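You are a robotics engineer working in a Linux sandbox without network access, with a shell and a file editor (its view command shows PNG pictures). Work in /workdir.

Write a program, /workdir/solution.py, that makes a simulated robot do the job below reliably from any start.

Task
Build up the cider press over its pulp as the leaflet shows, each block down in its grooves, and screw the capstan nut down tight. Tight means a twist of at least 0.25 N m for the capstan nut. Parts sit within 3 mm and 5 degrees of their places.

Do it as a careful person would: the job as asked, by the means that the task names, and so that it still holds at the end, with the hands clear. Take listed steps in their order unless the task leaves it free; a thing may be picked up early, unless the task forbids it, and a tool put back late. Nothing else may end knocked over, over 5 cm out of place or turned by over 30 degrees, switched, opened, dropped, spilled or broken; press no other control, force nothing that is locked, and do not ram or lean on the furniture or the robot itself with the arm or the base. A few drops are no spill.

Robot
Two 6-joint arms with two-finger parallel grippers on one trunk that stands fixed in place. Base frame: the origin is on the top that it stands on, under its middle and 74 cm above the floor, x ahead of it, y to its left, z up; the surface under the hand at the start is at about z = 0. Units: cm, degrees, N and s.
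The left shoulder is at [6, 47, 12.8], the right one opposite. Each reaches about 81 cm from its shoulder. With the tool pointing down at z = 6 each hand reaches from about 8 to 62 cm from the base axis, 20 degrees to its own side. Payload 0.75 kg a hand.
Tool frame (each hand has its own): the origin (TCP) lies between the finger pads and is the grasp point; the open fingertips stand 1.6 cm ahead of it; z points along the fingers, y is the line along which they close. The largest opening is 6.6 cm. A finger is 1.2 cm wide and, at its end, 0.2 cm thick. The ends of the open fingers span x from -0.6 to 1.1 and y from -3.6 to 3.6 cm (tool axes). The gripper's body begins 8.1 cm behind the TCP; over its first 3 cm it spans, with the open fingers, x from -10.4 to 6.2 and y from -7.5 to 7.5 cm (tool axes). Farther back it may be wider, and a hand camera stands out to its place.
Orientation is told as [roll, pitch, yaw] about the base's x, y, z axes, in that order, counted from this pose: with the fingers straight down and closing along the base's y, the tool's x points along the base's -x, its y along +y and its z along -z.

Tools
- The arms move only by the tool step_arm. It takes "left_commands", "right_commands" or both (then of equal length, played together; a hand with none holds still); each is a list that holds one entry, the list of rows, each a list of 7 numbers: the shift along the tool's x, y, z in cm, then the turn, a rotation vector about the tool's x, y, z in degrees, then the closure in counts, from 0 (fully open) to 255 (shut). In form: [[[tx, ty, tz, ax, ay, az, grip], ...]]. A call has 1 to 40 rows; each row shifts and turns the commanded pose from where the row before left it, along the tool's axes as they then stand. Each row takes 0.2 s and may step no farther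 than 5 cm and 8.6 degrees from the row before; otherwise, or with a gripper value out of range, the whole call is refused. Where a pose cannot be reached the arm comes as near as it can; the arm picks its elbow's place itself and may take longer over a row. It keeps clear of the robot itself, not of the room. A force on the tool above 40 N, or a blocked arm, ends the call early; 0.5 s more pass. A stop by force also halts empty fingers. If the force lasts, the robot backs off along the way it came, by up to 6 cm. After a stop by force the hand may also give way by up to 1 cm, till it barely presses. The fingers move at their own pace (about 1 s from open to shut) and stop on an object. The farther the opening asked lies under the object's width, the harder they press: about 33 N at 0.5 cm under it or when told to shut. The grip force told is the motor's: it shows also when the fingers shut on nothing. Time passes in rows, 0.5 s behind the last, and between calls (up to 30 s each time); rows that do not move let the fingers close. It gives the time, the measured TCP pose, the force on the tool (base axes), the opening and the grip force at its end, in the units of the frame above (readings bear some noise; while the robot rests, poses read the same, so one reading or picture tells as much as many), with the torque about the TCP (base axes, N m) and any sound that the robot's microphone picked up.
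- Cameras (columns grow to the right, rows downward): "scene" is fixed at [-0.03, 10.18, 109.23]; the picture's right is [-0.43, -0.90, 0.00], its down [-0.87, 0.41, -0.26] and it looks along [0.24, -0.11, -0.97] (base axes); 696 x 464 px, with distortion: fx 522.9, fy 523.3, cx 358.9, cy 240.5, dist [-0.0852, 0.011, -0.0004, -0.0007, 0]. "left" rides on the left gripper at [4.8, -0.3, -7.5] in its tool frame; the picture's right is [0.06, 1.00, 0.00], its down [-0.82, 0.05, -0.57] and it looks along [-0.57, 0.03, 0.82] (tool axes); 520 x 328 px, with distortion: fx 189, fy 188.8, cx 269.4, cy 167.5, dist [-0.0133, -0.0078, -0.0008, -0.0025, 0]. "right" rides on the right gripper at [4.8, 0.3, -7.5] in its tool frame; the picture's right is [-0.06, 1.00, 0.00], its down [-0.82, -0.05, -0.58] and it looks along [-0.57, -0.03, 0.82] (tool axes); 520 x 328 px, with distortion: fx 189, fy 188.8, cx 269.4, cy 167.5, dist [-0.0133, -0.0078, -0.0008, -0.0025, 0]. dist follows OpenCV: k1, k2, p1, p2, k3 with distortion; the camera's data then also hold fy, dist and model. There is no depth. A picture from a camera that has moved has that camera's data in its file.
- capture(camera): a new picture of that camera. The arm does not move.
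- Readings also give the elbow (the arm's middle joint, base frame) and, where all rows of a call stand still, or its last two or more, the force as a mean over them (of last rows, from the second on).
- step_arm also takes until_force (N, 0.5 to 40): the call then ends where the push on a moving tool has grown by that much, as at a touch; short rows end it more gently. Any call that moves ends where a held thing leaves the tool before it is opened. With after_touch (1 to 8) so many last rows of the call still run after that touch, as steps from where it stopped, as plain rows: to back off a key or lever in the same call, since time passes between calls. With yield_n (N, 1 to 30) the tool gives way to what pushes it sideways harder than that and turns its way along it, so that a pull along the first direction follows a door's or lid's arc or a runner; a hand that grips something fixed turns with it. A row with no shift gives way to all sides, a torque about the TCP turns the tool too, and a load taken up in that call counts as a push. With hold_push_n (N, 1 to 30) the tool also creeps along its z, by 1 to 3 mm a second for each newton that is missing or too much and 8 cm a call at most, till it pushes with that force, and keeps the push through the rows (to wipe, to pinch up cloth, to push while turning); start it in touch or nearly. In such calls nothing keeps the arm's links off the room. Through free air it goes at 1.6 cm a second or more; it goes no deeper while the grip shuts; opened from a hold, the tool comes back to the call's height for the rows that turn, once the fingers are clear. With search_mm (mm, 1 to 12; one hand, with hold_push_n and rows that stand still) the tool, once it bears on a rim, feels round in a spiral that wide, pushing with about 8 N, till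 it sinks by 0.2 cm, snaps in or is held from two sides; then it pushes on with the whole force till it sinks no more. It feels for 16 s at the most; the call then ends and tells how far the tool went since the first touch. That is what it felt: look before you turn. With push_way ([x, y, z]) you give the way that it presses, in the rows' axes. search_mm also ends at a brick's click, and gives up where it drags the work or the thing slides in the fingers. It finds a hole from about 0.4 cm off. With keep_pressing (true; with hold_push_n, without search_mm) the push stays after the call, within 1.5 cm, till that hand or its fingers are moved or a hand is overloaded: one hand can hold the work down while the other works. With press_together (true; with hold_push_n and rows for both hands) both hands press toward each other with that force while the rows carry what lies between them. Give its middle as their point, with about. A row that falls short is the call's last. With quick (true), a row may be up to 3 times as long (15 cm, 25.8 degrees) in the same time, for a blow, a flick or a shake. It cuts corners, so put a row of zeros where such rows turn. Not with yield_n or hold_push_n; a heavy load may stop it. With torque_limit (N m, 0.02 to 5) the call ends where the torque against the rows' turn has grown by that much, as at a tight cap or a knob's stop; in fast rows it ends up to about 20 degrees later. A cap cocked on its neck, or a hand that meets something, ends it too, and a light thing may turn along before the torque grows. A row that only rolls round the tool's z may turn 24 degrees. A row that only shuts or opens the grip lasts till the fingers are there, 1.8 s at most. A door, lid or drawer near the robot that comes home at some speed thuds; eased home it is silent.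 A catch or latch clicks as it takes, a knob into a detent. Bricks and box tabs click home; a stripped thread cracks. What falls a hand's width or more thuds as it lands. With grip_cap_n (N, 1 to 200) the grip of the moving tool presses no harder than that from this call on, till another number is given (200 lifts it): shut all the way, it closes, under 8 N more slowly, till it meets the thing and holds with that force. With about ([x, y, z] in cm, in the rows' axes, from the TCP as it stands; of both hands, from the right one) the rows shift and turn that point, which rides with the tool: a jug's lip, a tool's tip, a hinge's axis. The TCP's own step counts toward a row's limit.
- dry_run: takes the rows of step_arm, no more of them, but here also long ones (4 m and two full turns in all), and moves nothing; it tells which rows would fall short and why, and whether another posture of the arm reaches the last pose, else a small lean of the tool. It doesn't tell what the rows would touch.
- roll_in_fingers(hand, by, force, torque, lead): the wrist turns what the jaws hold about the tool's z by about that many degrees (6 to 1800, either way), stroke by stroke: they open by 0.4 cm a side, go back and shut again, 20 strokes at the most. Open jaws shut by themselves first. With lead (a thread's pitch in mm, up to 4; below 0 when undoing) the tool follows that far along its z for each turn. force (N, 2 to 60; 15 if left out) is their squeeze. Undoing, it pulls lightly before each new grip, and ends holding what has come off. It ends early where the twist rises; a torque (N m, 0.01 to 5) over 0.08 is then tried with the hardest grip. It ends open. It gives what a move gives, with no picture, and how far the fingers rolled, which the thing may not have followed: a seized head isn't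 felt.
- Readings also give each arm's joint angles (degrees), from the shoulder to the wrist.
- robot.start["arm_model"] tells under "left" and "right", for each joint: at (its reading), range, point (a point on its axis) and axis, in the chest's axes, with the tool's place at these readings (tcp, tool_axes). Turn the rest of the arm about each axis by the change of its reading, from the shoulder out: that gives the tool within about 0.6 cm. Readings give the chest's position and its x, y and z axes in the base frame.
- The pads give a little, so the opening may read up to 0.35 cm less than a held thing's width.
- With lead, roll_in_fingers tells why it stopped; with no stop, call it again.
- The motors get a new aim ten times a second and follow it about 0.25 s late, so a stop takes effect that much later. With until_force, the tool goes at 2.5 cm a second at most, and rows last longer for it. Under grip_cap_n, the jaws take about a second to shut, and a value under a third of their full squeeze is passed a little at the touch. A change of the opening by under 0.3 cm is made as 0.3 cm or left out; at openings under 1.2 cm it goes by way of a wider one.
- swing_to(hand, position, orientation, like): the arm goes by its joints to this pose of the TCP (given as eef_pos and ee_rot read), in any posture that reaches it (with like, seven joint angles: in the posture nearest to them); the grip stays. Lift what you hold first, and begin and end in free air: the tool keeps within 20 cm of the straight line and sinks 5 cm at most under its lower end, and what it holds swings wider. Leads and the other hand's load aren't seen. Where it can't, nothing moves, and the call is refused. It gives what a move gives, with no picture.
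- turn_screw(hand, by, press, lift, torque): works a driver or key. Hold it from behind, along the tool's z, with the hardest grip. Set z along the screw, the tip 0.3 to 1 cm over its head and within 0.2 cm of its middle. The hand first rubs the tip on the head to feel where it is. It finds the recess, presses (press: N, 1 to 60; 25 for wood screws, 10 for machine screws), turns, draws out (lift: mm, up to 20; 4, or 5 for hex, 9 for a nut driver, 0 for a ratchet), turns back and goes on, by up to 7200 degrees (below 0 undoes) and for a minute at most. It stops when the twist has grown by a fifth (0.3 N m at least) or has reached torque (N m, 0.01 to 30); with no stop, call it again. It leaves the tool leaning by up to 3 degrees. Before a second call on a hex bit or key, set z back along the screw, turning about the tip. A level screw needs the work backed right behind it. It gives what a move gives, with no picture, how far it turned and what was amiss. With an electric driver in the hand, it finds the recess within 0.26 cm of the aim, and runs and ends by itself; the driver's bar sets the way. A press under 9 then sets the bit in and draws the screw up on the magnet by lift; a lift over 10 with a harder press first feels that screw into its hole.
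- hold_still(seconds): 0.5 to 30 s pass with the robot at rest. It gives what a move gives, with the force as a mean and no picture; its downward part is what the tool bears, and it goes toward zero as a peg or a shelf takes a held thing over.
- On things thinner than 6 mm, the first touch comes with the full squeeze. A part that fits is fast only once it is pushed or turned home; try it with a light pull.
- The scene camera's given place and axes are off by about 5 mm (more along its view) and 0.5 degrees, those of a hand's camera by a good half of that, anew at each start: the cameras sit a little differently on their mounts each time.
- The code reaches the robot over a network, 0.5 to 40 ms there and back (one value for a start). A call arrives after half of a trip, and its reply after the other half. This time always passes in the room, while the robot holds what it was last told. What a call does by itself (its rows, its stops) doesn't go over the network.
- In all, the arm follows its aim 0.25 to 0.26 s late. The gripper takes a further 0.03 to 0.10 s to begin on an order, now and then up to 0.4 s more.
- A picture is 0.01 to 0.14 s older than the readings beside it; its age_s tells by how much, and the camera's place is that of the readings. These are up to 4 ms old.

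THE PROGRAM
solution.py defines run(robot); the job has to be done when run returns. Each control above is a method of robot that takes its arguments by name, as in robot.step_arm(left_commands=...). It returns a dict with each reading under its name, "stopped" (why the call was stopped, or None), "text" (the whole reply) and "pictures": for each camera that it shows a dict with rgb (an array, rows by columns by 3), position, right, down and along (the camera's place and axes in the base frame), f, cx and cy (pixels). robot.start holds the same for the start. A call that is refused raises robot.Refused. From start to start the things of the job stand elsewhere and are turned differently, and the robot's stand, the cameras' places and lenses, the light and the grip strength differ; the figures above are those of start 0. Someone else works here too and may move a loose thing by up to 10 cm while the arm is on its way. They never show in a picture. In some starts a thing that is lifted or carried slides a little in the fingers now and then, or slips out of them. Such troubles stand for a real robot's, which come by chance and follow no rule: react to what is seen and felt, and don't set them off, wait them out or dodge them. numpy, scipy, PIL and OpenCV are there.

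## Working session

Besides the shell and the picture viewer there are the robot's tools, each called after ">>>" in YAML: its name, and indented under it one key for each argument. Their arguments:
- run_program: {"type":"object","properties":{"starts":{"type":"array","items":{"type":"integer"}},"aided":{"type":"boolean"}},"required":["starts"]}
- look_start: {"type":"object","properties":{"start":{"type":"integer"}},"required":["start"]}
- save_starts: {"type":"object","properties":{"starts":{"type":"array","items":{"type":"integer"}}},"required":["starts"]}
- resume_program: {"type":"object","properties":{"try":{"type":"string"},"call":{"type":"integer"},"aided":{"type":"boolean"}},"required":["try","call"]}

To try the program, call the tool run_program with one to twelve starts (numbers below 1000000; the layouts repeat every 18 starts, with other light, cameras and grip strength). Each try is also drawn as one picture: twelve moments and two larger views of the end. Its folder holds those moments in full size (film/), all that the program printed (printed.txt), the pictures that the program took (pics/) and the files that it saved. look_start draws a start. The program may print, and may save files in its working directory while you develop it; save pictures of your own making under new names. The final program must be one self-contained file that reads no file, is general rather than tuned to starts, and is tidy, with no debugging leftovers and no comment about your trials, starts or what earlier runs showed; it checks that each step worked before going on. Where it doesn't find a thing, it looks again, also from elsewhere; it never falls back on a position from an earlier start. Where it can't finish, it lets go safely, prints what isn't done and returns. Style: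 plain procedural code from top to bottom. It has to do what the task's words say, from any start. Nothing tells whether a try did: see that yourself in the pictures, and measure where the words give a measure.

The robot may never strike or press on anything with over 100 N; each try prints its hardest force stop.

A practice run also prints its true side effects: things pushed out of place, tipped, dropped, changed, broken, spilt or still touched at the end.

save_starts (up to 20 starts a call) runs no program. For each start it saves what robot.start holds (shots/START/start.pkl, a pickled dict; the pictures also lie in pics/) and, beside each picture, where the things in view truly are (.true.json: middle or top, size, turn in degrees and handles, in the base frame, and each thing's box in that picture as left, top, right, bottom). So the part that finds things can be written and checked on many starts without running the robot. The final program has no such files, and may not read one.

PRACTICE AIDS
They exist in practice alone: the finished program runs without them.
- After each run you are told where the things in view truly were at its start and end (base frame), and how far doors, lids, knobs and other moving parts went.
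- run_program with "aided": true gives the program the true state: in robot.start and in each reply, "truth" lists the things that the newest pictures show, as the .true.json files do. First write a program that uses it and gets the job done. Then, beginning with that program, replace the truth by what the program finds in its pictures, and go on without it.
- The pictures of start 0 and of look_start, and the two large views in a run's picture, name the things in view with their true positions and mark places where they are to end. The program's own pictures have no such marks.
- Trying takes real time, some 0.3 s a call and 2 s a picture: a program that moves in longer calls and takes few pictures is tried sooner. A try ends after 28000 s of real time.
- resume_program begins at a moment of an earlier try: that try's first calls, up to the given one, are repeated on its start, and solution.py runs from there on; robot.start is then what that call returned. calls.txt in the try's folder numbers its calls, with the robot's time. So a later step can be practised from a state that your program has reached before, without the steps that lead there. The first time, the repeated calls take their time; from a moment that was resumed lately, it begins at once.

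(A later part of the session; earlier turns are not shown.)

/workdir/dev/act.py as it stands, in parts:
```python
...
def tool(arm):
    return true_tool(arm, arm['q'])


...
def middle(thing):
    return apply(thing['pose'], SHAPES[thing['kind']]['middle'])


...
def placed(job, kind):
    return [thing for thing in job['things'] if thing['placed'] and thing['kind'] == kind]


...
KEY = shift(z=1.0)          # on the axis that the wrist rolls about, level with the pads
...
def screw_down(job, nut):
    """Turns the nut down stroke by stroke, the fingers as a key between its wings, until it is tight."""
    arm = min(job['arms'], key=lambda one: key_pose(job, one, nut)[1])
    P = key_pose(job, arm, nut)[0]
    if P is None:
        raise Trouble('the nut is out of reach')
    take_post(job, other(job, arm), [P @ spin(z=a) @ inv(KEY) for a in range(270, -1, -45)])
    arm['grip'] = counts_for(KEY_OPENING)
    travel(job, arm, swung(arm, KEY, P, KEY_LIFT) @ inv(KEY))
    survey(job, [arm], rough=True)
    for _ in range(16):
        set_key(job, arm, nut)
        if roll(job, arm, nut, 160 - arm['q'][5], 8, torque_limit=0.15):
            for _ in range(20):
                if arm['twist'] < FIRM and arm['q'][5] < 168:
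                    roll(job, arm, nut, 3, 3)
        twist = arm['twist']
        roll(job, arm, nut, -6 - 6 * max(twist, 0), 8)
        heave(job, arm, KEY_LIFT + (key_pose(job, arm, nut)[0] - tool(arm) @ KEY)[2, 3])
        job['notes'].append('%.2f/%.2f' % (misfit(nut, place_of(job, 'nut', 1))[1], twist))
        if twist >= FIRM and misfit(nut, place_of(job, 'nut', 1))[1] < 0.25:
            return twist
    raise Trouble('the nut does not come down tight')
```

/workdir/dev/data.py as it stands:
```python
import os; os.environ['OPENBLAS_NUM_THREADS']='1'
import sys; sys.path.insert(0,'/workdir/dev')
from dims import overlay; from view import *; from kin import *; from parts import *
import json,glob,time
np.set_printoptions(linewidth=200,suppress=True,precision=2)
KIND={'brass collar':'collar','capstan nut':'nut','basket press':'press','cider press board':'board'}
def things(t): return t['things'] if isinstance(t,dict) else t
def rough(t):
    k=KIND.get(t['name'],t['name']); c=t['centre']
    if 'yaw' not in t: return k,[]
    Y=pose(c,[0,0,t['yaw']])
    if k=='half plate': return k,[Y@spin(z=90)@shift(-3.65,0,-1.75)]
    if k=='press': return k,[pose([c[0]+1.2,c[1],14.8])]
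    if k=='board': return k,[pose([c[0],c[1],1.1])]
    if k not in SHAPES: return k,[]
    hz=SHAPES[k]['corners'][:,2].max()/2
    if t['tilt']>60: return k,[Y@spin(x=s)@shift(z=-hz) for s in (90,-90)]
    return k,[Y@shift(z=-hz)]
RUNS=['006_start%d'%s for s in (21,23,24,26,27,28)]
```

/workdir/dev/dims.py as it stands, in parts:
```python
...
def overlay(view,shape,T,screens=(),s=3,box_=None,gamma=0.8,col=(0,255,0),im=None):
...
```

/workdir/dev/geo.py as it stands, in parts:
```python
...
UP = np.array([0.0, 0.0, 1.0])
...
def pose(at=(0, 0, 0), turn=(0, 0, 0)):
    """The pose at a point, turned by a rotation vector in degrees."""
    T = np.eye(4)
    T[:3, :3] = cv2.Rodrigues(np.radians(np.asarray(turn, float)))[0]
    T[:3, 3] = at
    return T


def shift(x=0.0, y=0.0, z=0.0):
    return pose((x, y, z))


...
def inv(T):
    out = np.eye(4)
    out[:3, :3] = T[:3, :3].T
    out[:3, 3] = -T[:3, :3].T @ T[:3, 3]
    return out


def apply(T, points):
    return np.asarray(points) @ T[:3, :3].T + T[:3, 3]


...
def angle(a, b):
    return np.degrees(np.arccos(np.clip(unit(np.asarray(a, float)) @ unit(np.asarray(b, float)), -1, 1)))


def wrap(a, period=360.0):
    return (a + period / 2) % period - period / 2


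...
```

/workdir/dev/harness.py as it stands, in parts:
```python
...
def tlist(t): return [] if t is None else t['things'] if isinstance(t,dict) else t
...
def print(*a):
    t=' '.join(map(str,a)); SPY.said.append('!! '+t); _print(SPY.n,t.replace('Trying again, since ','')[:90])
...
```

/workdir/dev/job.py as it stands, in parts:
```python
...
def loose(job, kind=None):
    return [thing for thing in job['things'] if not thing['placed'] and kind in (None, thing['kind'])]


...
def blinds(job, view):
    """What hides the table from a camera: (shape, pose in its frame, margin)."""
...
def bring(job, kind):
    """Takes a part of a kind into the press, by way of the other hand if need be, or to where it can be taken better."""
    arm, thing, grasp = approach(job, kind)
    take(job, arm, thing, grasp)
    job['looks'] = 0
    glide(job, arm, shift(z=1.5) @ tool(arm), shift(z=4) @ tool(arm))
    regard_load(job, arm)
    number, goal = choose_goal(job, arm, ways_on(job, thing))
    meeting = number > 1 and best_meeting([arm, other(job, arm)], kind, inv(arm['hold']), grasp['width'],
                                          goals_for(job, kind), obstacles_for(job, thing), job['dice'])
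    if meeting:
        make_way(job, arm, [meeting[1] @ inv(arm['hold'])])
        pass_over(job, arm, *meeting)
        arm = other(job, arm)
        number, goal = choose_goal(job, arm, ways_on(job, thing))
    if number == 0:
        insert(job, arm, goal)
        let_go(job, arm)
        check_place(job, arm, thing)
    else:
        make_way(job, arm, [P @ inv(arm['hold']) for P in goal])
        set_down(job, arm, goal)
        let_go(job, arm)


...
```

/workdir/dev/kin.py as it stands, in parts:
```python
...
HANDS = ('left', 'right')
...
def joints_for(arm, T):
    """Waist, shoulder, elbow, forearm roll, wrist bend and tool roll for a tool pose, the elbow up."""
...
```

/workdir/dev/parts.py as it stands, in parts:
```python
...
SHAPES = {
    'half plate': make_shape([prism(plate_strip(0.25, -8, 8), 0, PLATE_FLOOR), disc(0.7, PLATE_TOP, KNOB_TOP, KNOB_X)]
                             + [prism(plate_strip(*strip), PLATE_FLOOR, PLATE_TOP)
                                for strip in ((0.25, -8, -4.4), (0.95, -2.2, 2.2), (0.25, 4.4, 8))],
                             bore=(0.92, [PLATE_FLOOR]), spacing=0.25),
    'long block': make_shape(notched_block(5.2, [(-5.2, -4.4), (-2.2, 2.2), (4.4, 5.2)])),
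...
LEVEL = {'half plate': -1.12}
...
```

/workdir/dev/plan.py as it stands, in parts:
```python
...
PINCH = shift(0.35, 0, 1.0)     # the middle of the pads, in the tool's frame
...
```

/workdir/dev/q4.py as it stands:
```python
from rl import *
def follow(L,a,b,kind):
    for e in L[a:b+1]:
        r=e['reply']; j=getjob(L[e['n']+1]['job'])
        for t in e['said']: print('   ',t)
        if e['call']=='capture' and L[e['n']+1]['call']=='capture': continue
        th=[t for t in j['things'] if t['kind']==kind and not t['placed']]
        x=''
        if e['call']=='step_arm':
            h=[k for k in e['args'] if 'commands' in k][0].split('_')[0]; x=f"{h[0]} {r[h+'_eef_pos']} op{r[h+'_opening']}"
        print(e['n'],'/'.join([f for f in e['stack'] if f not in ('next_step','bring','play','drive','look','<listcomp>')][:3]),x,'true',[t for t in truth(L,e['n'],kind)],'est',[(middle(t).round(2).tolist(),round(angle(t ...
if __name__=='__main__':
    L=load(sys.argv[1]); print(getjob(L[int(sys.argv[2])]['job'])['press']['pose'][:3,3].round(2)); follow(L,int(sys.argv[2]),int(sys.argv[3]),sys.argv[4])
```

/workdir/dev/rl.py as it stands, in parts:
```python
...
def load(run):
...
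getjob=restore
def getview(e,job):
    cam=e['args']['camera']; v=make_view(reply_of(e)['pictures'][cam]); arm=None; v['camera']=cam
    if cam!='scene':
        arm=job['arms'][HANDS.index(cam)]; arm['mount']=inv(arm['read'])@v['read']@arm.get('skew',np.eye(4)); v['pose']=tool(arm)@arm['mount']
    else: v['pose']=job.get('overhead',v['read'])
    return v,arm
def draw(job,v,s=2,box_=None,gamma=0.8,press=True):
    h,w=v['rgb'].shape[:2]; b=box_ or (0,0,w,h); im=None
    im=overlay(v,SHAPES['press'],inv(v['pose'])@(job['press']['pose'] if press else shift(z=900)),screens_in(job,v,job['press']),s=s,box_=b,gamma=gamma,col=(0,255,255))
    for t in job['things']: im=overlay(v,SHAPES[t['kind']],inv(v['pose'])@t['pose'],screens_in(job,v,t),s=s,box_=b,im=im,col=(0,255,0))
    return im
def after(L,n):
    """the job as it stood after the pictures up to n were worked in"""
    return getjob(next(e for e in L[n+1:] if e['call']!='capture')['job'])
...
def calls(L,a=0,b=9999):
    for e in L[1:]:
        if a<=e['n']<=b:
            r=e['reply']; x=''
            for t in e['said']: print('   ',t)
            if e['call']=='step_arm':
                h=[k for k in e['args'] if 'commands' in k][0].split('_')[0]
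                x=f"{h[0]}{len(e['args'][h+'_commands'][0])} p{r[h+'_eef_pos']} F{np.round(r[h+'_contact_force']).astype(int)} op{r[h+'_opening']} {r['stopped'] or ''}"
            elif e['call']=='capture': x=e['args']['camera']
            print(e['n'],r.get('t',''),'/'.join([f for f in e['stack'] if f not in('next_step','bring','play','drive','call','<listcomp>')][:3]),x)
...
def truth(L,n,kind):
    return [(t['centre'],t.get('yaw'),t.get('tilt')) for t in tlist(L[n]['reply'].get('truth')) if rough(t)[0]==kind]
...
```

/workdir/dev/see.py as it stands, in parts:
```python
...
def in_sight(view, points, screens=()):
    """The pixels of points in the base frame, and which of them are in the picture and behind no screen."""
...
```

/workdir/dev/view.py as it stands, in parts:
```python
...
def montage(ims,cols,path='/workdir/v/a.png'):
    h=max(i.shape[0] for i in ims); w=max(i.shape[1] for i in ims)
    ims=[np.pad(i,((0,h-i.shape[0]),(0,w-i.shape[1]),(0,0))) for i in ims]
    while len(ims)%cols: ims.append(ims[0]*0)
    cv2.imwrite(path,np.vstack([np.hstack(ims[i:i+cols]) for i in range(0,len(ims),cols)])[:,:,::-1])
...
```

```bash
cd /workdir/dev; export OPENBLAS_NUM_THREADS=1; cat > q6.py <<'E'
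from rl import *
drops=[]
for d in sorted(glob.glob('/workdir/runs/025_start*')):
    L=load(os.path.basename(d)); s=d[-2:]
    for e in L[1:]:
        for t in e['said']:
            if t.startswith('DROP'):
                kind=t[5:]; n=e['n']
                a=[a for a in L[n-3]['job']['arms'] if a['load'] is not None]; tcp=np.array(L[n-2]['reply'][a[0]['name']+'_eef_pos'])
                prev=[np.array(x[0]) for x in truth(L,n-3,kind) if x[0][2]<8]
                caps=[m for m in range(n,min(n+9,len(L)-1)) if L[m]['call']=='capture' and 'drop' in L[m]['stack'] and 'look_about' in L[m]['stack']]
                ts=[x for m in [n]+caps for x in tlist(L[m]['reply'].get('truth')) if rough(x)[0]==kind and all(np.linalg.norm(p-x['centre'])>0.3 for p in prev)]
                if not ts: continue
                x=min(ts,key=lambda x:np.linalg.norm(x['centre'][:2]-tcp[:2])); res=[]; bad=False
                for m in caps:
                    j=after(L,m); c=[t for t in j['things'] if t['kind']==kind]
                    t=min(c,key=lambda t:np.linalg.norm(middle(t)-x['centre']),default=None)
                    if t is None or np.linalg.norm(middle(t)-x['centre'])>6: res.append('%d:-'%m); bad=True; continue
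                    tilt=angle(t['pose'][:3,2],UP); dt=abs(tilt-x['tilt'])
                    if kind in('thrust bar','collar'): dt=min(dt,abs(180-tilt-x['tilt']))
                    dd=np.linalg.norm(middle(t)-x['centre']); res.append('%d:d%.1f t%.0f s%.2f'%(m,dd,tilt,t['score'])); bad|=dd>2 or dt>12
                drops.append((s,n,kind,x,caps))
                if bad: print(s,kind,x['centre'],'t',x['tilt'],'|',' '.join(res))
print(len(drops)); pickle.dump(drops,open('drops.pkl','wb'))
E
python3 q6.py; python3 - <<'E'
from rl import *
for s,a,b in (('76',226,231),('78',266,272),('82',218,223),('78',97,102)):
    L=load('025:'+s); print(s); calls(L,a,b)
E
```

```text
72 nut [23.5, -14.2, 3.5] t 90 | 291:- 293:-
73 long block [33.8, -22.5, 2.4] t 75 | 87:d0.2 t90 s0.39 89:d0.1 t90 s0.35
73 thrust bar [33.5, 15.2, 1.7] t 0 | 235:d0.3 t9 s0.44 237:d0.3 t14 s0.57
76 nut [31.0, -28.6, 2.3] t 180 | 118:d0.6 t6 s0.57 120:d0.9 t180 s0.65
76 dark block [39.0, -15.7, 3.4] t 139 | 192:- 194:-
78 thrust bar [31.9, 20.1, 1.7] t 0 | 20:d1.3 t13 s0.70 22:d1.3 t11 s0.70
78 thrust bar [33.0, 18.6, 2.5] t 90 | 116:d0.6 t10 s0.34 118:d0.8 t5 s0.47
78 nut [23.8, -1.9, 2.3] t 0 | 208:- 210:-
82 thrust bar [33.4, 19.5, 1.7] t 180 | 21:d0.7 t17 s0.66 23:d0.5 t20 s0.77
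82 nut [11.1, -33.8, 1.2] t 180 | 92:d0.9 t177 s0.44 94:d1.2 t3 s0.45
82 thrust bar [34.3, 11.4, 1.7] t 180 | 126:d0.8 t14 s0.57 128:d0.7 t14 s0.64
82 long block [15.1, -12.2, 1.6] t 94 | 237:d0.7 t97 s0.48 239:d0.7 t107 s0.52
85 nut [26.0, -16.7, 2.3] t 180 | 35:d1.1 t3 s0.47 37:d1.1 t179 s0.56
85 long block [21.0, -11.9, 2.1] t 90 | 52:d0.7 t105 s0.56 54:d0.7 t106 s0.62
85 nut [27.6, -12.3, 2.3] t 180 | 104:- 106:-
85 dark block [31.2, -16.2, 2.1] t 90 | 122:d1.2 t105 s0.53 124:d1.1 t101 s0.64
85 dark block [30.7, -19.0, 2.5] t 68 | 235:d0.9 t80 s0.51 237:d1.0 t69 s0.60
83
76
226 752.7 _run/approach/travel r27 p[28.88, -28.21, 8.9] F[5 8 0] op6.6 
227  _run/approach/look_about right
228 758.0 _run/take/line_up r6 p[29.72, -28.36, 4.86] F[0 1 5] op6.6 
229  _run/take/look right
230 759.8 _run/take/line_up r4 p[30.12, -28.32, 3.68] F[1 0 5] op6.6 stopped in row 4 (right hand): the force on the tool passed its limit at 40 N (the readings are from after the stop); the commanded pose is now the measured one
    !! Trouble('the right arm was stopped: stopped in row 4 (right hand): the force on the tool passed its limit at 40 N (the readings are from after the stop); the commanded pose is now the measured one')
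231 761.5 _run/free_hands/get_clear r6 p[28.86, -28.11, 8.14] F[ 1  1 -8] op6.6 
78
266 879.7 _run/take/line_up r2 p[38.25, -26.78, 3.58] F[-11  -4  17] op5.85 
267 880.6 _run/take/line_up r2 p[38.25, -26.76, 3.56] F[-10  -5  16] op5.81 
268 881.5 _run/take/line_up r2 p[38.27, -26.77, 3.58] F[-2  2 28] op5.89 
269 882.4 _run/take/line_up r2 p[38.26, -26.76, 3.57] F[-10  -3  26] op5.85 
270 883.4 _run/take/line_up r2 p[38.26, -26.74, 3.54] F[-15  -6  28] op5.85 
271 884.3 _run/take/line_up r2 p[38.28, -26.78, 3.59] F[1 1 4] op5.81 stopped in row 2 (right hand): the force on the tool passed its limit at 43 N (the readings are from after the stop); the commanded pose is now the measured one
    !! Trouble('the right arm was stopped: stopped in row 2 (right hand): the force on the tool passed its limit at 43 N (the readings are from after the stop); the commanded pose is now the measured one')
272 885.3 _run/leave/park l2 p[28.53, 53.83, 29.07] F[-6 -1 -7] op6.61 
82
218 757.7 _run/take/line_up l2 p[34.79, 12.24, 3.01] F[-11  15  19] op4.21 
219 758.6 _run/take/line_up l2 p[34.83, 12.23, 3.04] F[-14  18  24] op4.24 
220 759.5 _run/take/line_up l2 p[34.81, 12.21, 3.04] F[-13  17  26] op4.24 
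221 760.4 _run/take/line_up l2 p[34.82, 12.22, 3.04] F[-16  20  27] op4.24 
222 761.3 _run/take/line_up l2 p[34.81, 12.22, 3.02] F[ 0 -1  3] op4.13 stopped in row 2 (left hand): the force on the tool passed its limit at 40 N (the readings are from after the stop); the commanded pose is now the measured one
    !! Trouble('the left arm was stopped: stopped in row 2 (left hand): the force on the tool passed its limit at 40 N (the readings are from after the stop); the commanded pose is now the measured one')
223 763.0 _run/free_hands/get_clear l6 p[34.38, 12.66, 6.71] F[ 0 -1 -9] op4.11 
78
97  _run/approach/look_about right
98 396.9 _run/take/line_up r6 p[39.11, -27.23, 5.13] F[2 1 5] op5.78 
99  _run/take/look right
100 398.7 _run/take/line_up r5 p[38.95, -27.17, 3.79] F[ 4  1 24] op5.81 
101 399.7 _run/take/line_up r2 p[38.96, -27.18, 3.78] F[-10  -7  24] op5.81 
    !! Trouble('the right hand is held back')
102 407.9 _run/approach/make_way r19 p[39.36, -9.36, 23.67] F[-10  -6  -5] op6.61 
```

```bash
cd /workdir/dev; export OPENBLAS_NUM_THREADS=1; python3 - <<'E' | cut -c1-170
from q4 import *
for s,a,b in (('73',142,148),('82',183,189),('85',193,199),('76',234,240)):
    L=load('025:'+s); print(s); follow(L,a,b,'collar')
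    j=getjob(L[b+(s!='76')]['job']); h=[k for k in L[b]['args'] if 'commands' in k][0].split('_')[0]; arm=j['arms'][HANDS.index(h)]
    th=loose(j,'collar')[0]; print('pinch in collar frame',apply(inv(th['pose'])@tool(arm),PINCH[:3,3]).round(2),'tips',apply(tool(arm),[(x,y,1.6) for x in(-.15,.9) for y in (-1.6,1.6)])[:,2].round(2),'lean',round(angle(tool(arm)[:3,2],-UP)))
L=load('025:73'); M=load('025:82'); N=load('025:85')
ims=[]
for LL,ns in ((L,(143,145)),(M,(184,186)),(N,(194,196))):
    for n in ns:
        n=next(m for m in range(n,n+4) if LL[m]['call']=='capture'); j=after(LL,n); v,_=getview(LL[n],j); im=draw(j,v,2,(130,40,410,240),.8); cv2.putText(im,str(n),(4,18),0,0.6,(255,255,0),2); ims.append(im)
montage(ims,3)
E
```

```text
73
142 _run/approach/travel r [38.34, -24.61, 9.91] op5.77 true [([36.9, -24.7, 1.4], -18.0, 180)] est [([36.75, -24.6, 1.53], 5)]
143 _run/approach/look_about  true [([36.9, -24.7, 1.4], -18.0, 180)] est [([37.06, -24.74, 1.49], 3)]
144 _run/take/line_up r [37.97, -24.61, 5.52] op5.77 true [([36.9, -24.7, 1.4], -18.0, 180)] est [([37.06, -24.74, 1.49], 3)]
145 _run/take  true [([36.9, -24.7, 1.4], -18.0, 180)] est [([37.03, -24.71, 1.41], 3)]
146 _run/take/line_up r [37.63, -24.56, 3.17] op5.77 true [([36.9, -24.7, 1.4], -18.0, 180)] est [([37.03, -24.71, 1.41], 3)]
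147 _run/take/line_up r [37.42, -24.79, 3.22] op5.77 true [([36.9, -24.7, 1.4], -18.0, 180)] est [([37.03, -24.71, 1.41], 3)]
148 _run/take/set_grip r [37.48, -24.75, 3.31] op0.0 true [([35.4, -25.1, 1.4], 9.0, 180)] est [([37.03, -24.71, 1.41], 3)]
pinch in collar frame [-0.02 -0.04  0.78] tips [1.19 1.11 1.55 1.47] lean 20
82
183 _run/approach/look_about  true [([36.0, -22.5, 1.4], -97.0, 0)] est [([36.49, -22.45, 1.62], 8)]
184 _run/approach/travel r [37.06, -22.62, 9.63] op5.8 true [([36.0, -22.5, 1.4], -97.0, 0)] est [([36.49, -22.45, 1.62], 8)]
185 _run/approach/look_about  true [([36.0, -22.5, 1.4], -97.0, 0)] est [([36.52, -22.16, 1.6], 7)]
186 _run/take/line_up r [36.45, -22.01, 5.86] op5.8 true [([36.0, -22.5, 1.4], -97.0, 0)] est [([36.52, -22.16, 1.6], 7)]
187 _run/take  true [([36.0, -22.5, 1.4], -97.0, 0)] est [([36.52, -21.95, 1.59], 7)]
188 _run/take/line_up r [36.3, -22.03, 3.33] op5.8 true [([35.9, -22.5, 1.4], -96.0, 0)] est [([36.52, -21.95, 1.59], 7)]
189 _run/take/set_grip r [36.27, -22.0, 3.42] op0.0 true [([35.4, -22.9, 1.4], -135.0, 0)] est [([36.52, -21.95, 1.59], 7)]
pinch in collar frame [0.07 0.03 0.62] tips [1.56 1.25 1.37 1.06] lean 12
85
193 _run/approach/look_about  true [([32.9, -20.2, 1.4], 32.0, 180)] est [([33.65, -20.7, 1.49], 3)]
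194 _run/approach/travel r [31.15, -18.05, 10.61] op5.8 true [([32.9, -20.2, 1.4], 32.0, 180)] est [([33.65, -20.7, 1.49], 3)]
195 _run/approach/look_about  true [([32.9, -20.2, 1.4], 32.0, 180)] est [([33.24, -20.88, 1.54], 5)]
196 _run/take/line_up r [31.74, -18.69, 6.06] op5.8 true [([32.9, -20.2, 1.4], 32.0, 180)] est [([33.24, -20.88, 1.54], 5)]
197 _run/take  true [([32.9, -20.2, 1.4], 32.0, 180)] est [([33.26, -20.99, 1.36], 5)]
198 _run/take/line_up r [32.18, -19.01, 3.48] op5.8 true [([32.9, -20.2, 1.4], 32.0, 180)] est [([33.26, -20.99, 1.36], 5)]
199 _run/take/set_grip r [32.2, -19.04, 3.44] op0.0 true [([33.8, -19.0, 1.4], 34.0, 180)] est [([33.26, -20.99, 1.36], 5)]
pinch in collar frame [ 0.04 -0.07  0.62] tips [0.96 0.92 1.28 1.23] lean 18
76
234 _run/approach/travel r [36.43, -19.63, 10.13] op5.8 true [([35.9, -21.0, 1.4], -62.0, 0)] est [([36.0, -20.85, 1.65], 9)]
235 _run/approach/look_about  true [([35.9, -21.0, 1.4], -62.0, 0)] est [([36.29, -21.02, 1.66], 10)]
236 _run/take/line_up r [36.29, -20.22, 5.68] op5.8 true [([35.9, -21.0, 1.4], -62.0, 0)] est [([36.29, -21.02, 1.66], 10)]
237 _run/take  true [([35.9, -21.0, 1.4], -62.0, 0)] est [([36.21, -21.04, 1.56], 10)]
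238 _run/take/line_up r [36.18, -20.58, 3.26] op5.8 true [([35.9, -21.0, 1.4], -62.0, 0)] est [([36.21, -21.04, 1.56], 10)]
239 _run/take/set_grip r [36.14, -20.57, 3.23] op3.2 true [([35.9, -21.1, 1.4], -62.0, 0)] est [([36.21, -21.04, 1.56], 10)]
240 _run/glide r [36.13, -20.46, 4.85] op0.0 true [([36.2, -21.7, 1.4], -60.0, 0)] est []
pinch in collar frame [ 0.1  -0.04  0.52] tips [1.16 1.03 1.4  1.27] lean 13
```

View /workdir/v/a.png

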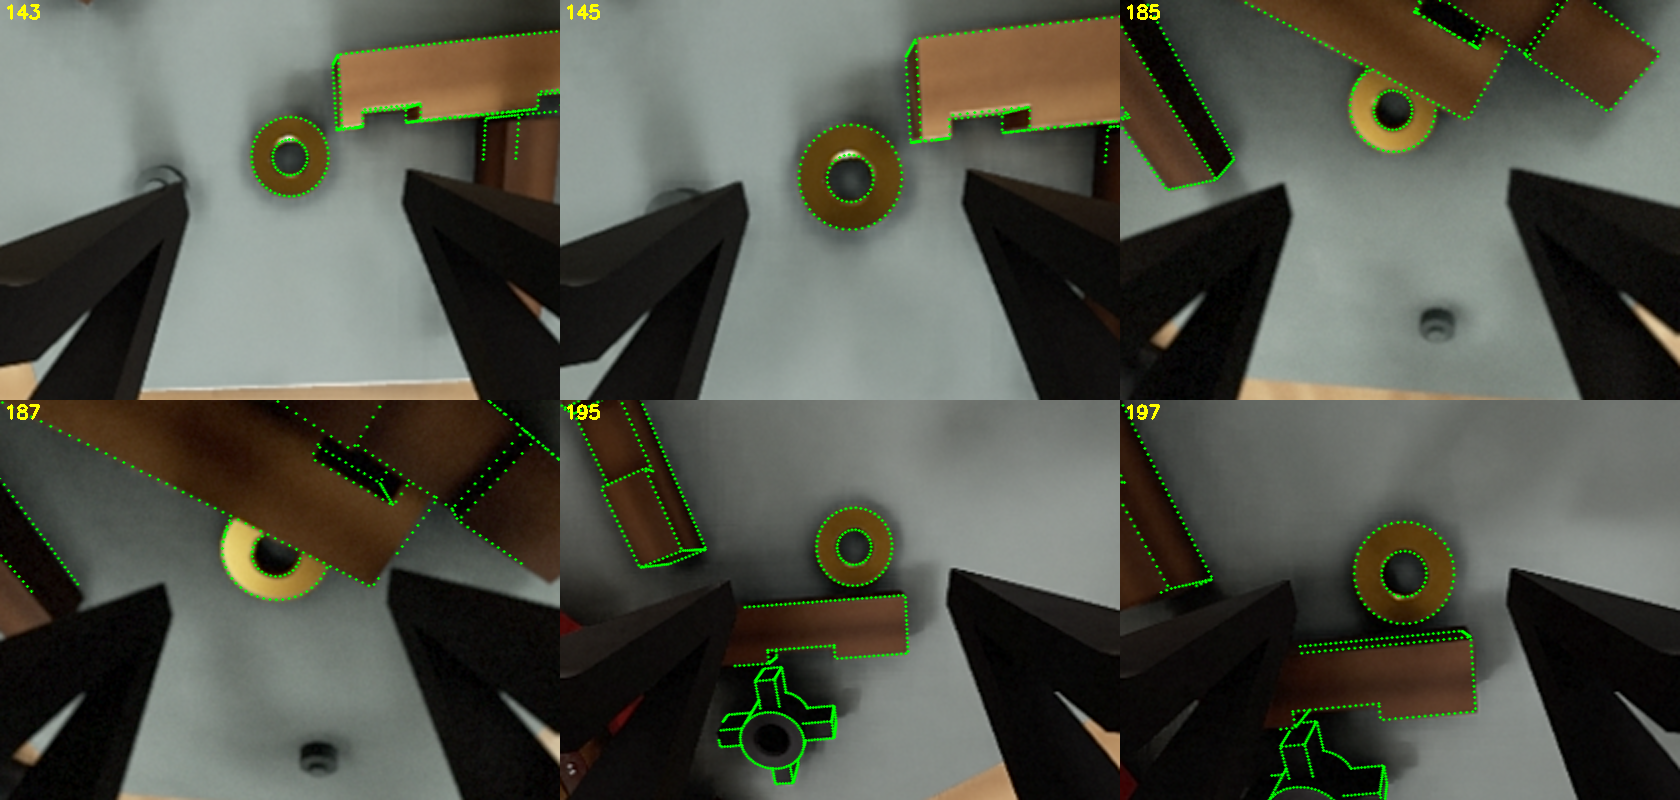

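```bash
cd /workdir/dev; export OPENBLAS_NUM_THREADS=1
cat > e1.py <<'E'
# true end errors (relative to the press) of each run; cm
from rl import *
def end_errors(L):
    T=None
    for e in L[::-1]:
        ts=tlist(e['reply'].get('truth'))
        if sum(rough(t)[0] in LEVEL and t['centre'][2]>13 for t in ts if 'centre' in t)==9 and any(t['name']=='basket press' for t in ts): T=ts; break
    if T is None: return 'not all nine in view/placed'
    p=next(t for t in T if t['name']=='basket press'); P=pose(p['centre'],(0,0,p['yaw']+90))@shift(1.2); out=[]
    for k in LEVEL:
        for t in T:
            if rough(t)[0]==k:
                c=apply(inv(P),t['centre']); due={'half plate':(3.65*np.sign(c[0]),0),'long block':(0,3.3*np.sign(c[1])),'dark block':(3.3*np.sign(c[0]),0)}.get(k,(0,0))
                z={'half plate':15.45,'long block':16.3,'dark block':18.3,'thrust bar':19.7,'collar':20.6,'nut':22.1}[k]
                d=np.linalg.norm(np.r_[c[:2]-due,t['centre'][2]-z]); yaw=abs(wrap(t['yaw']-p['yaw'],90)) if k not in('collar','nut') else 0
                out.append('%s%.2f%s'%(k[0],d,'/%d'%max(yaw,min(t['tilt'],180-t['tilt'] if k in('collar','thrust bar') else 999)) if yaw>1 or 1<t['tilt']<179 or (t['tilt']>90 and k not in('collar','thrust bar')) else ''))
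    return '@%d '%e['n']+' '.join(out)+' press %s %s'%(p['centre'],p['yaw'])
if __name__=='__main__':
    for d in sorted(glob.glob(f'/workdir/runs/{sys.argv[1]}*')): print(d[-2:],end_errors(load(os.path.basename(d))))
E
python3 e1.py 023
cat > q7.py <<'E'
from rl import *
for d in sorted(glob.glob(f'/workdir/runs/{sys.argv[1]}*')):
    L=load(os.path.basename(d)); out=[]
    for e in L[1:-1]:
        if e['call']=='step_arm' and 'roll' in e['stack'] and 'torque_limit' in e['args']:
            h=HANDS.index([k for k in e['args'] if 'commands' in k][0].split('_')[0]); r=[]
            for s in (L[e['n']-1]['job'],e['job'],L[e['n']+1]['job']):
                j=getjob(s); r.append((tool(j['arms'][h])@KEY)[:3,3]-placed(j,'nut')[0]['pose'][:3,3])
            out.append('%.1f>%.1f>%.1f/%.1f>%.1f'%(r[0][2],r[1][2],r[2][2],np.hypot(*r[1][:2]),np.hypot(*r[2][:2])))
    print(d[-2:],' '.join(out))
E
python3 q7.py 023
```

```text
56 @448 h0.08 h0.15 l0.08 l0.12 d0.11 d0.11 t0.10 c0.02 n0.02 press [33.4, 0.8, 11.9] -94.0
57 @428 h0.07 h0.16 l0.00 l0.10 d0.14 d0.14 t0.00 c0.10 n0.00 press [32.8, 0.5, 11.9] -90.0
59 @401 h0.07 h0.07 l0.10 l0.00 d0.14 d0.10 t0.10 c0.00 n0.00 press [32.8, 0.5, 11.9] -90.0
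62 not all nine in view/placed
63 @437 h0.07 h0.12 l0.10 l0.14 d0.10 d0.00 t0.10 c0.00 n0.00 press [32.8, 0.5, 11.9] -90.0
64 @415 h0.12 h0.12 l0.14 l0.14 d0.14 d0.14 t0.10 c0.10 n0.00 press [32.8, -4.5, 11.9] -90.0
65 @459 h0.07 h0.07 l0.10 l0.10 d0.00 d0.00 t0.10 c0.00 n0.00 press [32.8, 0.5, 11.9] -90.0
66 @544 h0.11 h0.09 l0.06 l0.05 d0.10 d0.11 t0.13 c0.02 n0.02 press [33.0, 0.5, 11.9] -91.0
68 @396 h0.12 h0.07 l0.00 l0.10 d0.00 d0.10 t0.14 c0.14 n0.00 press [32.8, 0.5, 11.9] -90.0
69 @439 h0.07 h0.12 l0.00 l0.14 d0.14 d0.00 t0.14 c0.14 n0.00 press [32.8, 0.5, 11.9] -90.0
70 @387 h0.08 h0.11 l0.06 l0.06 d0.11 d0.02 t0.13 c0.10 n0.02 press [27.9, 0.5, 11.9] -91.0
71 not all nine in view/placed
56 2.0>2.5>2.4/0.2>0.2 2.5>2.4>2.3/0.2>0.2 1.8>2.2>2.4/0.1>0.2 1.9>2.2>2.2/0.2>0.2 1.8>2.2>1.6/0.2>0.3 1.9>1.9>1.9/0.1>0.2 1.8>2.0>2.0/0.1>0.2 2.1>2.6>2.3/0.3>0.4 2.1>2.3>3.2/0.1>0.3 2.1>2.8>2.5/0.2>0.6 2.1>2.0>2.0/0.2>0.2
57 1.8>1.8>1.9/0.2>0.4 1.8>1.9>1.8/0.4>0.3 1.7>1.8>1.8/0.1>0.2 2.0>2.0>2.0/0.2>0.2 1.8>1.8>2.0/0.0>0.2 1.9>2.0>2.1/0.1>0.2 2.1>2.1>2.0/0.1>0.2 2.1>2.1>2.3/0.1>0.2 1.8>1.8>1.8/0.1>0.2
59 2.0>2.1>2.4/0.2>0.2 2.1>2.3>2.6/0.1>0.1 2.1>2.2>2.1/0.2>0.3 1.8>2.1>1.8/0.1>0.1 2.1>2.2>2.0/0.1>0.2 1.9>1.9>1.8/0.4>0.4 1.8>2.0>2.0/0.2>0.2 2.1>2.1>2.0/0.1>0.1 2.0>2.3>2.1/0.1>0.2
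62 
63 1.8>1.5>1.9/0.1>0.2 1.6>1.3>1.8/0.1>0.3 1.9>1.9>2.1/0.2>0.5 1.6>1.7>1.7/0.3>0.4 2.1>1.6>2.0/0.1>0.3 1.8>1.8>1.9/0.1>0.3 1.7>2.0>1.8/0.1>0.2 1.9>1.7>2.1/0.2>0.5
64 1.9>2.3>2.1/0.1>0.4 1.8>2.0>2.2/0.1>0.3 1.9>1.8>1.9/0.2>0.4 1.8>1.8>2.1/0.1>0.3 1.8>1.8>1.8/0.1>0.2 1.9>1.9>2.0/0.2>0.3 1.8>2.0>2.2/0.2>0.2 1.9>2.4>2.1/0.0>0.2 1.7>1.8>1.9/0.1>0.1
65 1.9>1.9>2.0/0.2>0.4 1.9>2.0>1.9/0.4>0.2 2.0>2.0>2.1/0.1>0.0 1.9>1.9>1.7/0.0>0.2 1.8>1.9>1.8/0.1>0.1 1.7>1.8>2.0/0.3>0.3 1.6>1.7>1.4/0.2>0.3 1.7>1.8>1.5/0.1>0.3 1.9>2.4>2.4/0.1>0.6
66 1.9>1.9>1.7/0.1>0.1 1.7>1.6>1.7/0.2>0.3 2.0>2.0>2.1/0.1>0.1 2.1>2.0>2.2/0.2>0.4 1.9>2.1>2.0/0.2>0.4 1.8>2.1>2.1/0.1>0.1 1.9>2.3>2.3/0.1>0.3 2.1>2.3>2.2/0.3>0.1 2.2>2.6>2.5/0.3>1.6 2.2>2.2>2.2/0.3>0.2
68 2.0>2.0>1.7/0.1>0.2 2.0>1.7>1.8/0.2>0.1 1.9>1.7>2.1/0.2>0.3 1.8>1.9>1.9/0.1>0.2 1.9>1.4>1.9/0.1>0.2 1.7>1.4>1.3/0.2>0.1 1.5>1.4>1.3/0.2>0.2 1.8>2.3>2.0/0.2>0.1 1.6>1.9>1.6/0.2>0.5
69 2.0>1.9>2.3/0.2>0.3 1.9>2.3>2.2/0.3>0.2 1.8>1.8>2.1/0.1>0.2 1.9>1.8>2.3/0.1>0.2 1.8>1.8>1.9/0.1>0.2 2.1>2.3>2.4/0.2>0.3 2.1>2.3>2.2/0.0>0.1 1.7>1.7>1.7/0.2>0.3 1.9>1.9>1.8/0.1>0.4
70 2.0>2.1>2.1/0.2>0.1 1.9>2.0>2.2/0.2>0.2 2.0>2.2>2.1/0.2>0.0 1.9>2.1>2.0/0.1>0.1 1.9>2.3>2.2/0.1>0.1 2.0>2.2>2.4/0.4>0.4 2.1>2.9>2.7/0.2>0.4 2.1>2.7>2.6/0.3>0.6 2.0>2.0>2.0/0.1>0.2
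71 
```

```bash
cd /workdir/dev; export OPENBLAS_NUM_THREADS=1; cat > q8.py <<'E'
from rl import *
rows=[]
for d in sorted(glob.glob(f'/workdir/runs/{sys.argv[1]}*')):
    L=load(os.path.basename(d))
    for e in L[1:-3]:
        if 'relax' in e['stack'] and 'let_go' in e['stack'] and 'pass_over' not in e['stack'] and 'get_clear' not in e['stack']:
            n=e['n']; h=HANDS.index([k for k in e['args'] if 'commands' in k][0].split('_')[0])
            js=[getjob(L[m]['job']) for m in (n,n+1,n+2)]; P=[(tool(j['arms'][h])@PINCH)[:3,3] for j in js]; th=js[0]['arms'][h]['load']
            if middle(th)[2]<12: continue
            near=lambda m:np.array(min((t[0] for t in truth(L,m,th['kind'])),key=lambda c:np.linalg.norm(c-middle(th)),default=[np.nan]*3))
            a=js[0]['arms'][h]
            rows.append((d[-2:],n,th['kind'],P[1]-P[0],P[2]-P[1],near(n)-near(n-1),near(n+1)-near(n),near(n+2)-near(n+1),a['sag'][1:3],(joints_for(a,a['aim'])-a['q'])[1:3]))
R=np.array([[r[3][2],np.hypot(*r[3][:2]),r[4][2],np.hypot(*r[4][:2]),np.hypot(*r[5][:2]),np.hypot(*r[6][:2]),np.hypot(*r[7][:2])] for r in rows])
print('relax dz, dxy | open dz dxy | part xy at relax, open, back'); print(np.nanpercentile(R,[5,25,50,75,95,100],axis=0).round(2))
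for r in rows:
    if abs(r[3][2])>.35 or max(np.hypot(*x[:2]) for x in r[5:8])>.21: print(r[0],r[1],r[2],*[x.round(2) for x in r[3:]])
E
python3 q8.py 023
```

```text
relax dz, dxy | open dz dxy | part xy at relax, open, back
[[-0.05  0.   -0.05  0.    0.    0.    0.  ]
 [-0.01  0.01 -0.    0.01  0.    0.    0.  ]
 [ 0.    0.03  0.01  0.02  0.    0.    0.  ]
 [ 0.01  0.05  0.02  0.05  0.1   0.    0.  ]
 [ 0.07  0.09  0.06  0.11  0.14  0.1   0.  ]
 [ 0.3   0.17  0.17  0.14  0.22  0.32  0.1 ]]
56 75 half plate [-0.07  0.08 -0.09] [-0.03 -0.04  0.05] [-0.1  0.2 -0.1] [0. 0. 0.] [0. 0. 0.] [-0.44 -0.14] [ 0.54 -0.38]
65 371 nut [ 0.03 -0.03 -0.02] [-0.05  0.05  0.09] [0. 0. 0.] [ 0.  -0.3 -0.5] [0. 0. 0.] [-0.84  0.68] [0.17 0.76]
66 249 dark block [-0.03  0.03 -0.  ] [ 0.03 -0.11  0.01] [-0.1  0.1  0. ] [ 0.3 -0.1  0. ] [0. 0. 0.] [-0.35 -0.23] [ 0.65 -0.32]
```

```bash
cd /workdir/dev; export OPENBLAS_NUM_THREADS=1; python3 - <<'E'
from rl import *
ims=[]
for s,kind in (('72','thrust bar'),('73','thrust bar'),('76','thrust bar'),('73','collar'),('76','collar'),('85','collar')):
    L=load('025:'+s); best=None
    for e in L[1:-2]:
        if e['call']=='capture' and e['args']['camera']!='scene' and 'look_about' in e['stack']:
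            j=after(L,e['n'])
            if kind not in j['rests'] or any(t['kind']==kind and np.linalg.norm(middle(t)-j['rests'][kind][:3,3])<6 for t in j['things']): continue
            v,_=getview(e,j); P=j['rests'][kind]; px,cl=in_sight(v,P[None,:3,3],blinds(j,v)); dist=np.linalg.norm(v['pose'][:3,3]-P[:3,3])
            if cl[0] and 60<px[0,0]<460 and 50<px[0,1]<260 and (best is None or dist<best[0]): best=(dist,v,j,P,px[0])
    if best:
        dist,v,j,P,px=best; b=(int(px[0]-50),int(px[1]-40),int(px[0]+50),int(px[1]+40))
        ims.append(overlay(v,SHAPES[kind],inv(v['pose'])@shift(z=-1.6)@P,[],s=5,box_=b,gamma=.8,col=(0,255,0))); print(s,kind,dist.round(1),P[:3,3].round(1))
montage(ims,3)
for s in (63,66):
    L=load(f'023:{s}'); calls(L,4,8)
E
```

```text
72 thrust bar 18.6 [30.4 35.2  1.6]
73 thrust bar 22.5 [31.  35.5  1.7]
76 thrust bar 57.4 [31.4 35.5  1.7]
73 collar 17.3 [ 38.  -30.5   1.7]
76 collar 19.4 [ 38.4 -30.4   1.7]
85 collar 19.1 [ 39.1 -31.    1.7]
4 30.9 take_post/travel l21 p[39.31, 9.46, 25.22] F[-12   8  -5] op6.6 
5  take_post/survey/look left
6 37.6 take_post/travel r21 p[39.67, -11.27, 25.27] F[-12  -7  -5] op6.6 
7  take_post/survey/look right
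    !! Trying again, since the press does not show.
8 50.1 approach/travel l31 p[24.93, 17.82, 12.02] F[ 0 -2  5] op4.0 
4 32.2 take_post/travel l21 p[38.67, 9.84, 25.33] F[-11   9  -5] op6.61 
5  take_post/survey/look left
6 39.9 take_post/travel r21 p[39.14, -10.98, 25.39] F[-11  -8  -4] op6.61 
7  take_post/survey/look right
    !! Trying again, since the press does not show.
8 45.3 approach/travel l7 p[41.55, 25.13, 12.16] F[11 -6 -1] op3.99 
```

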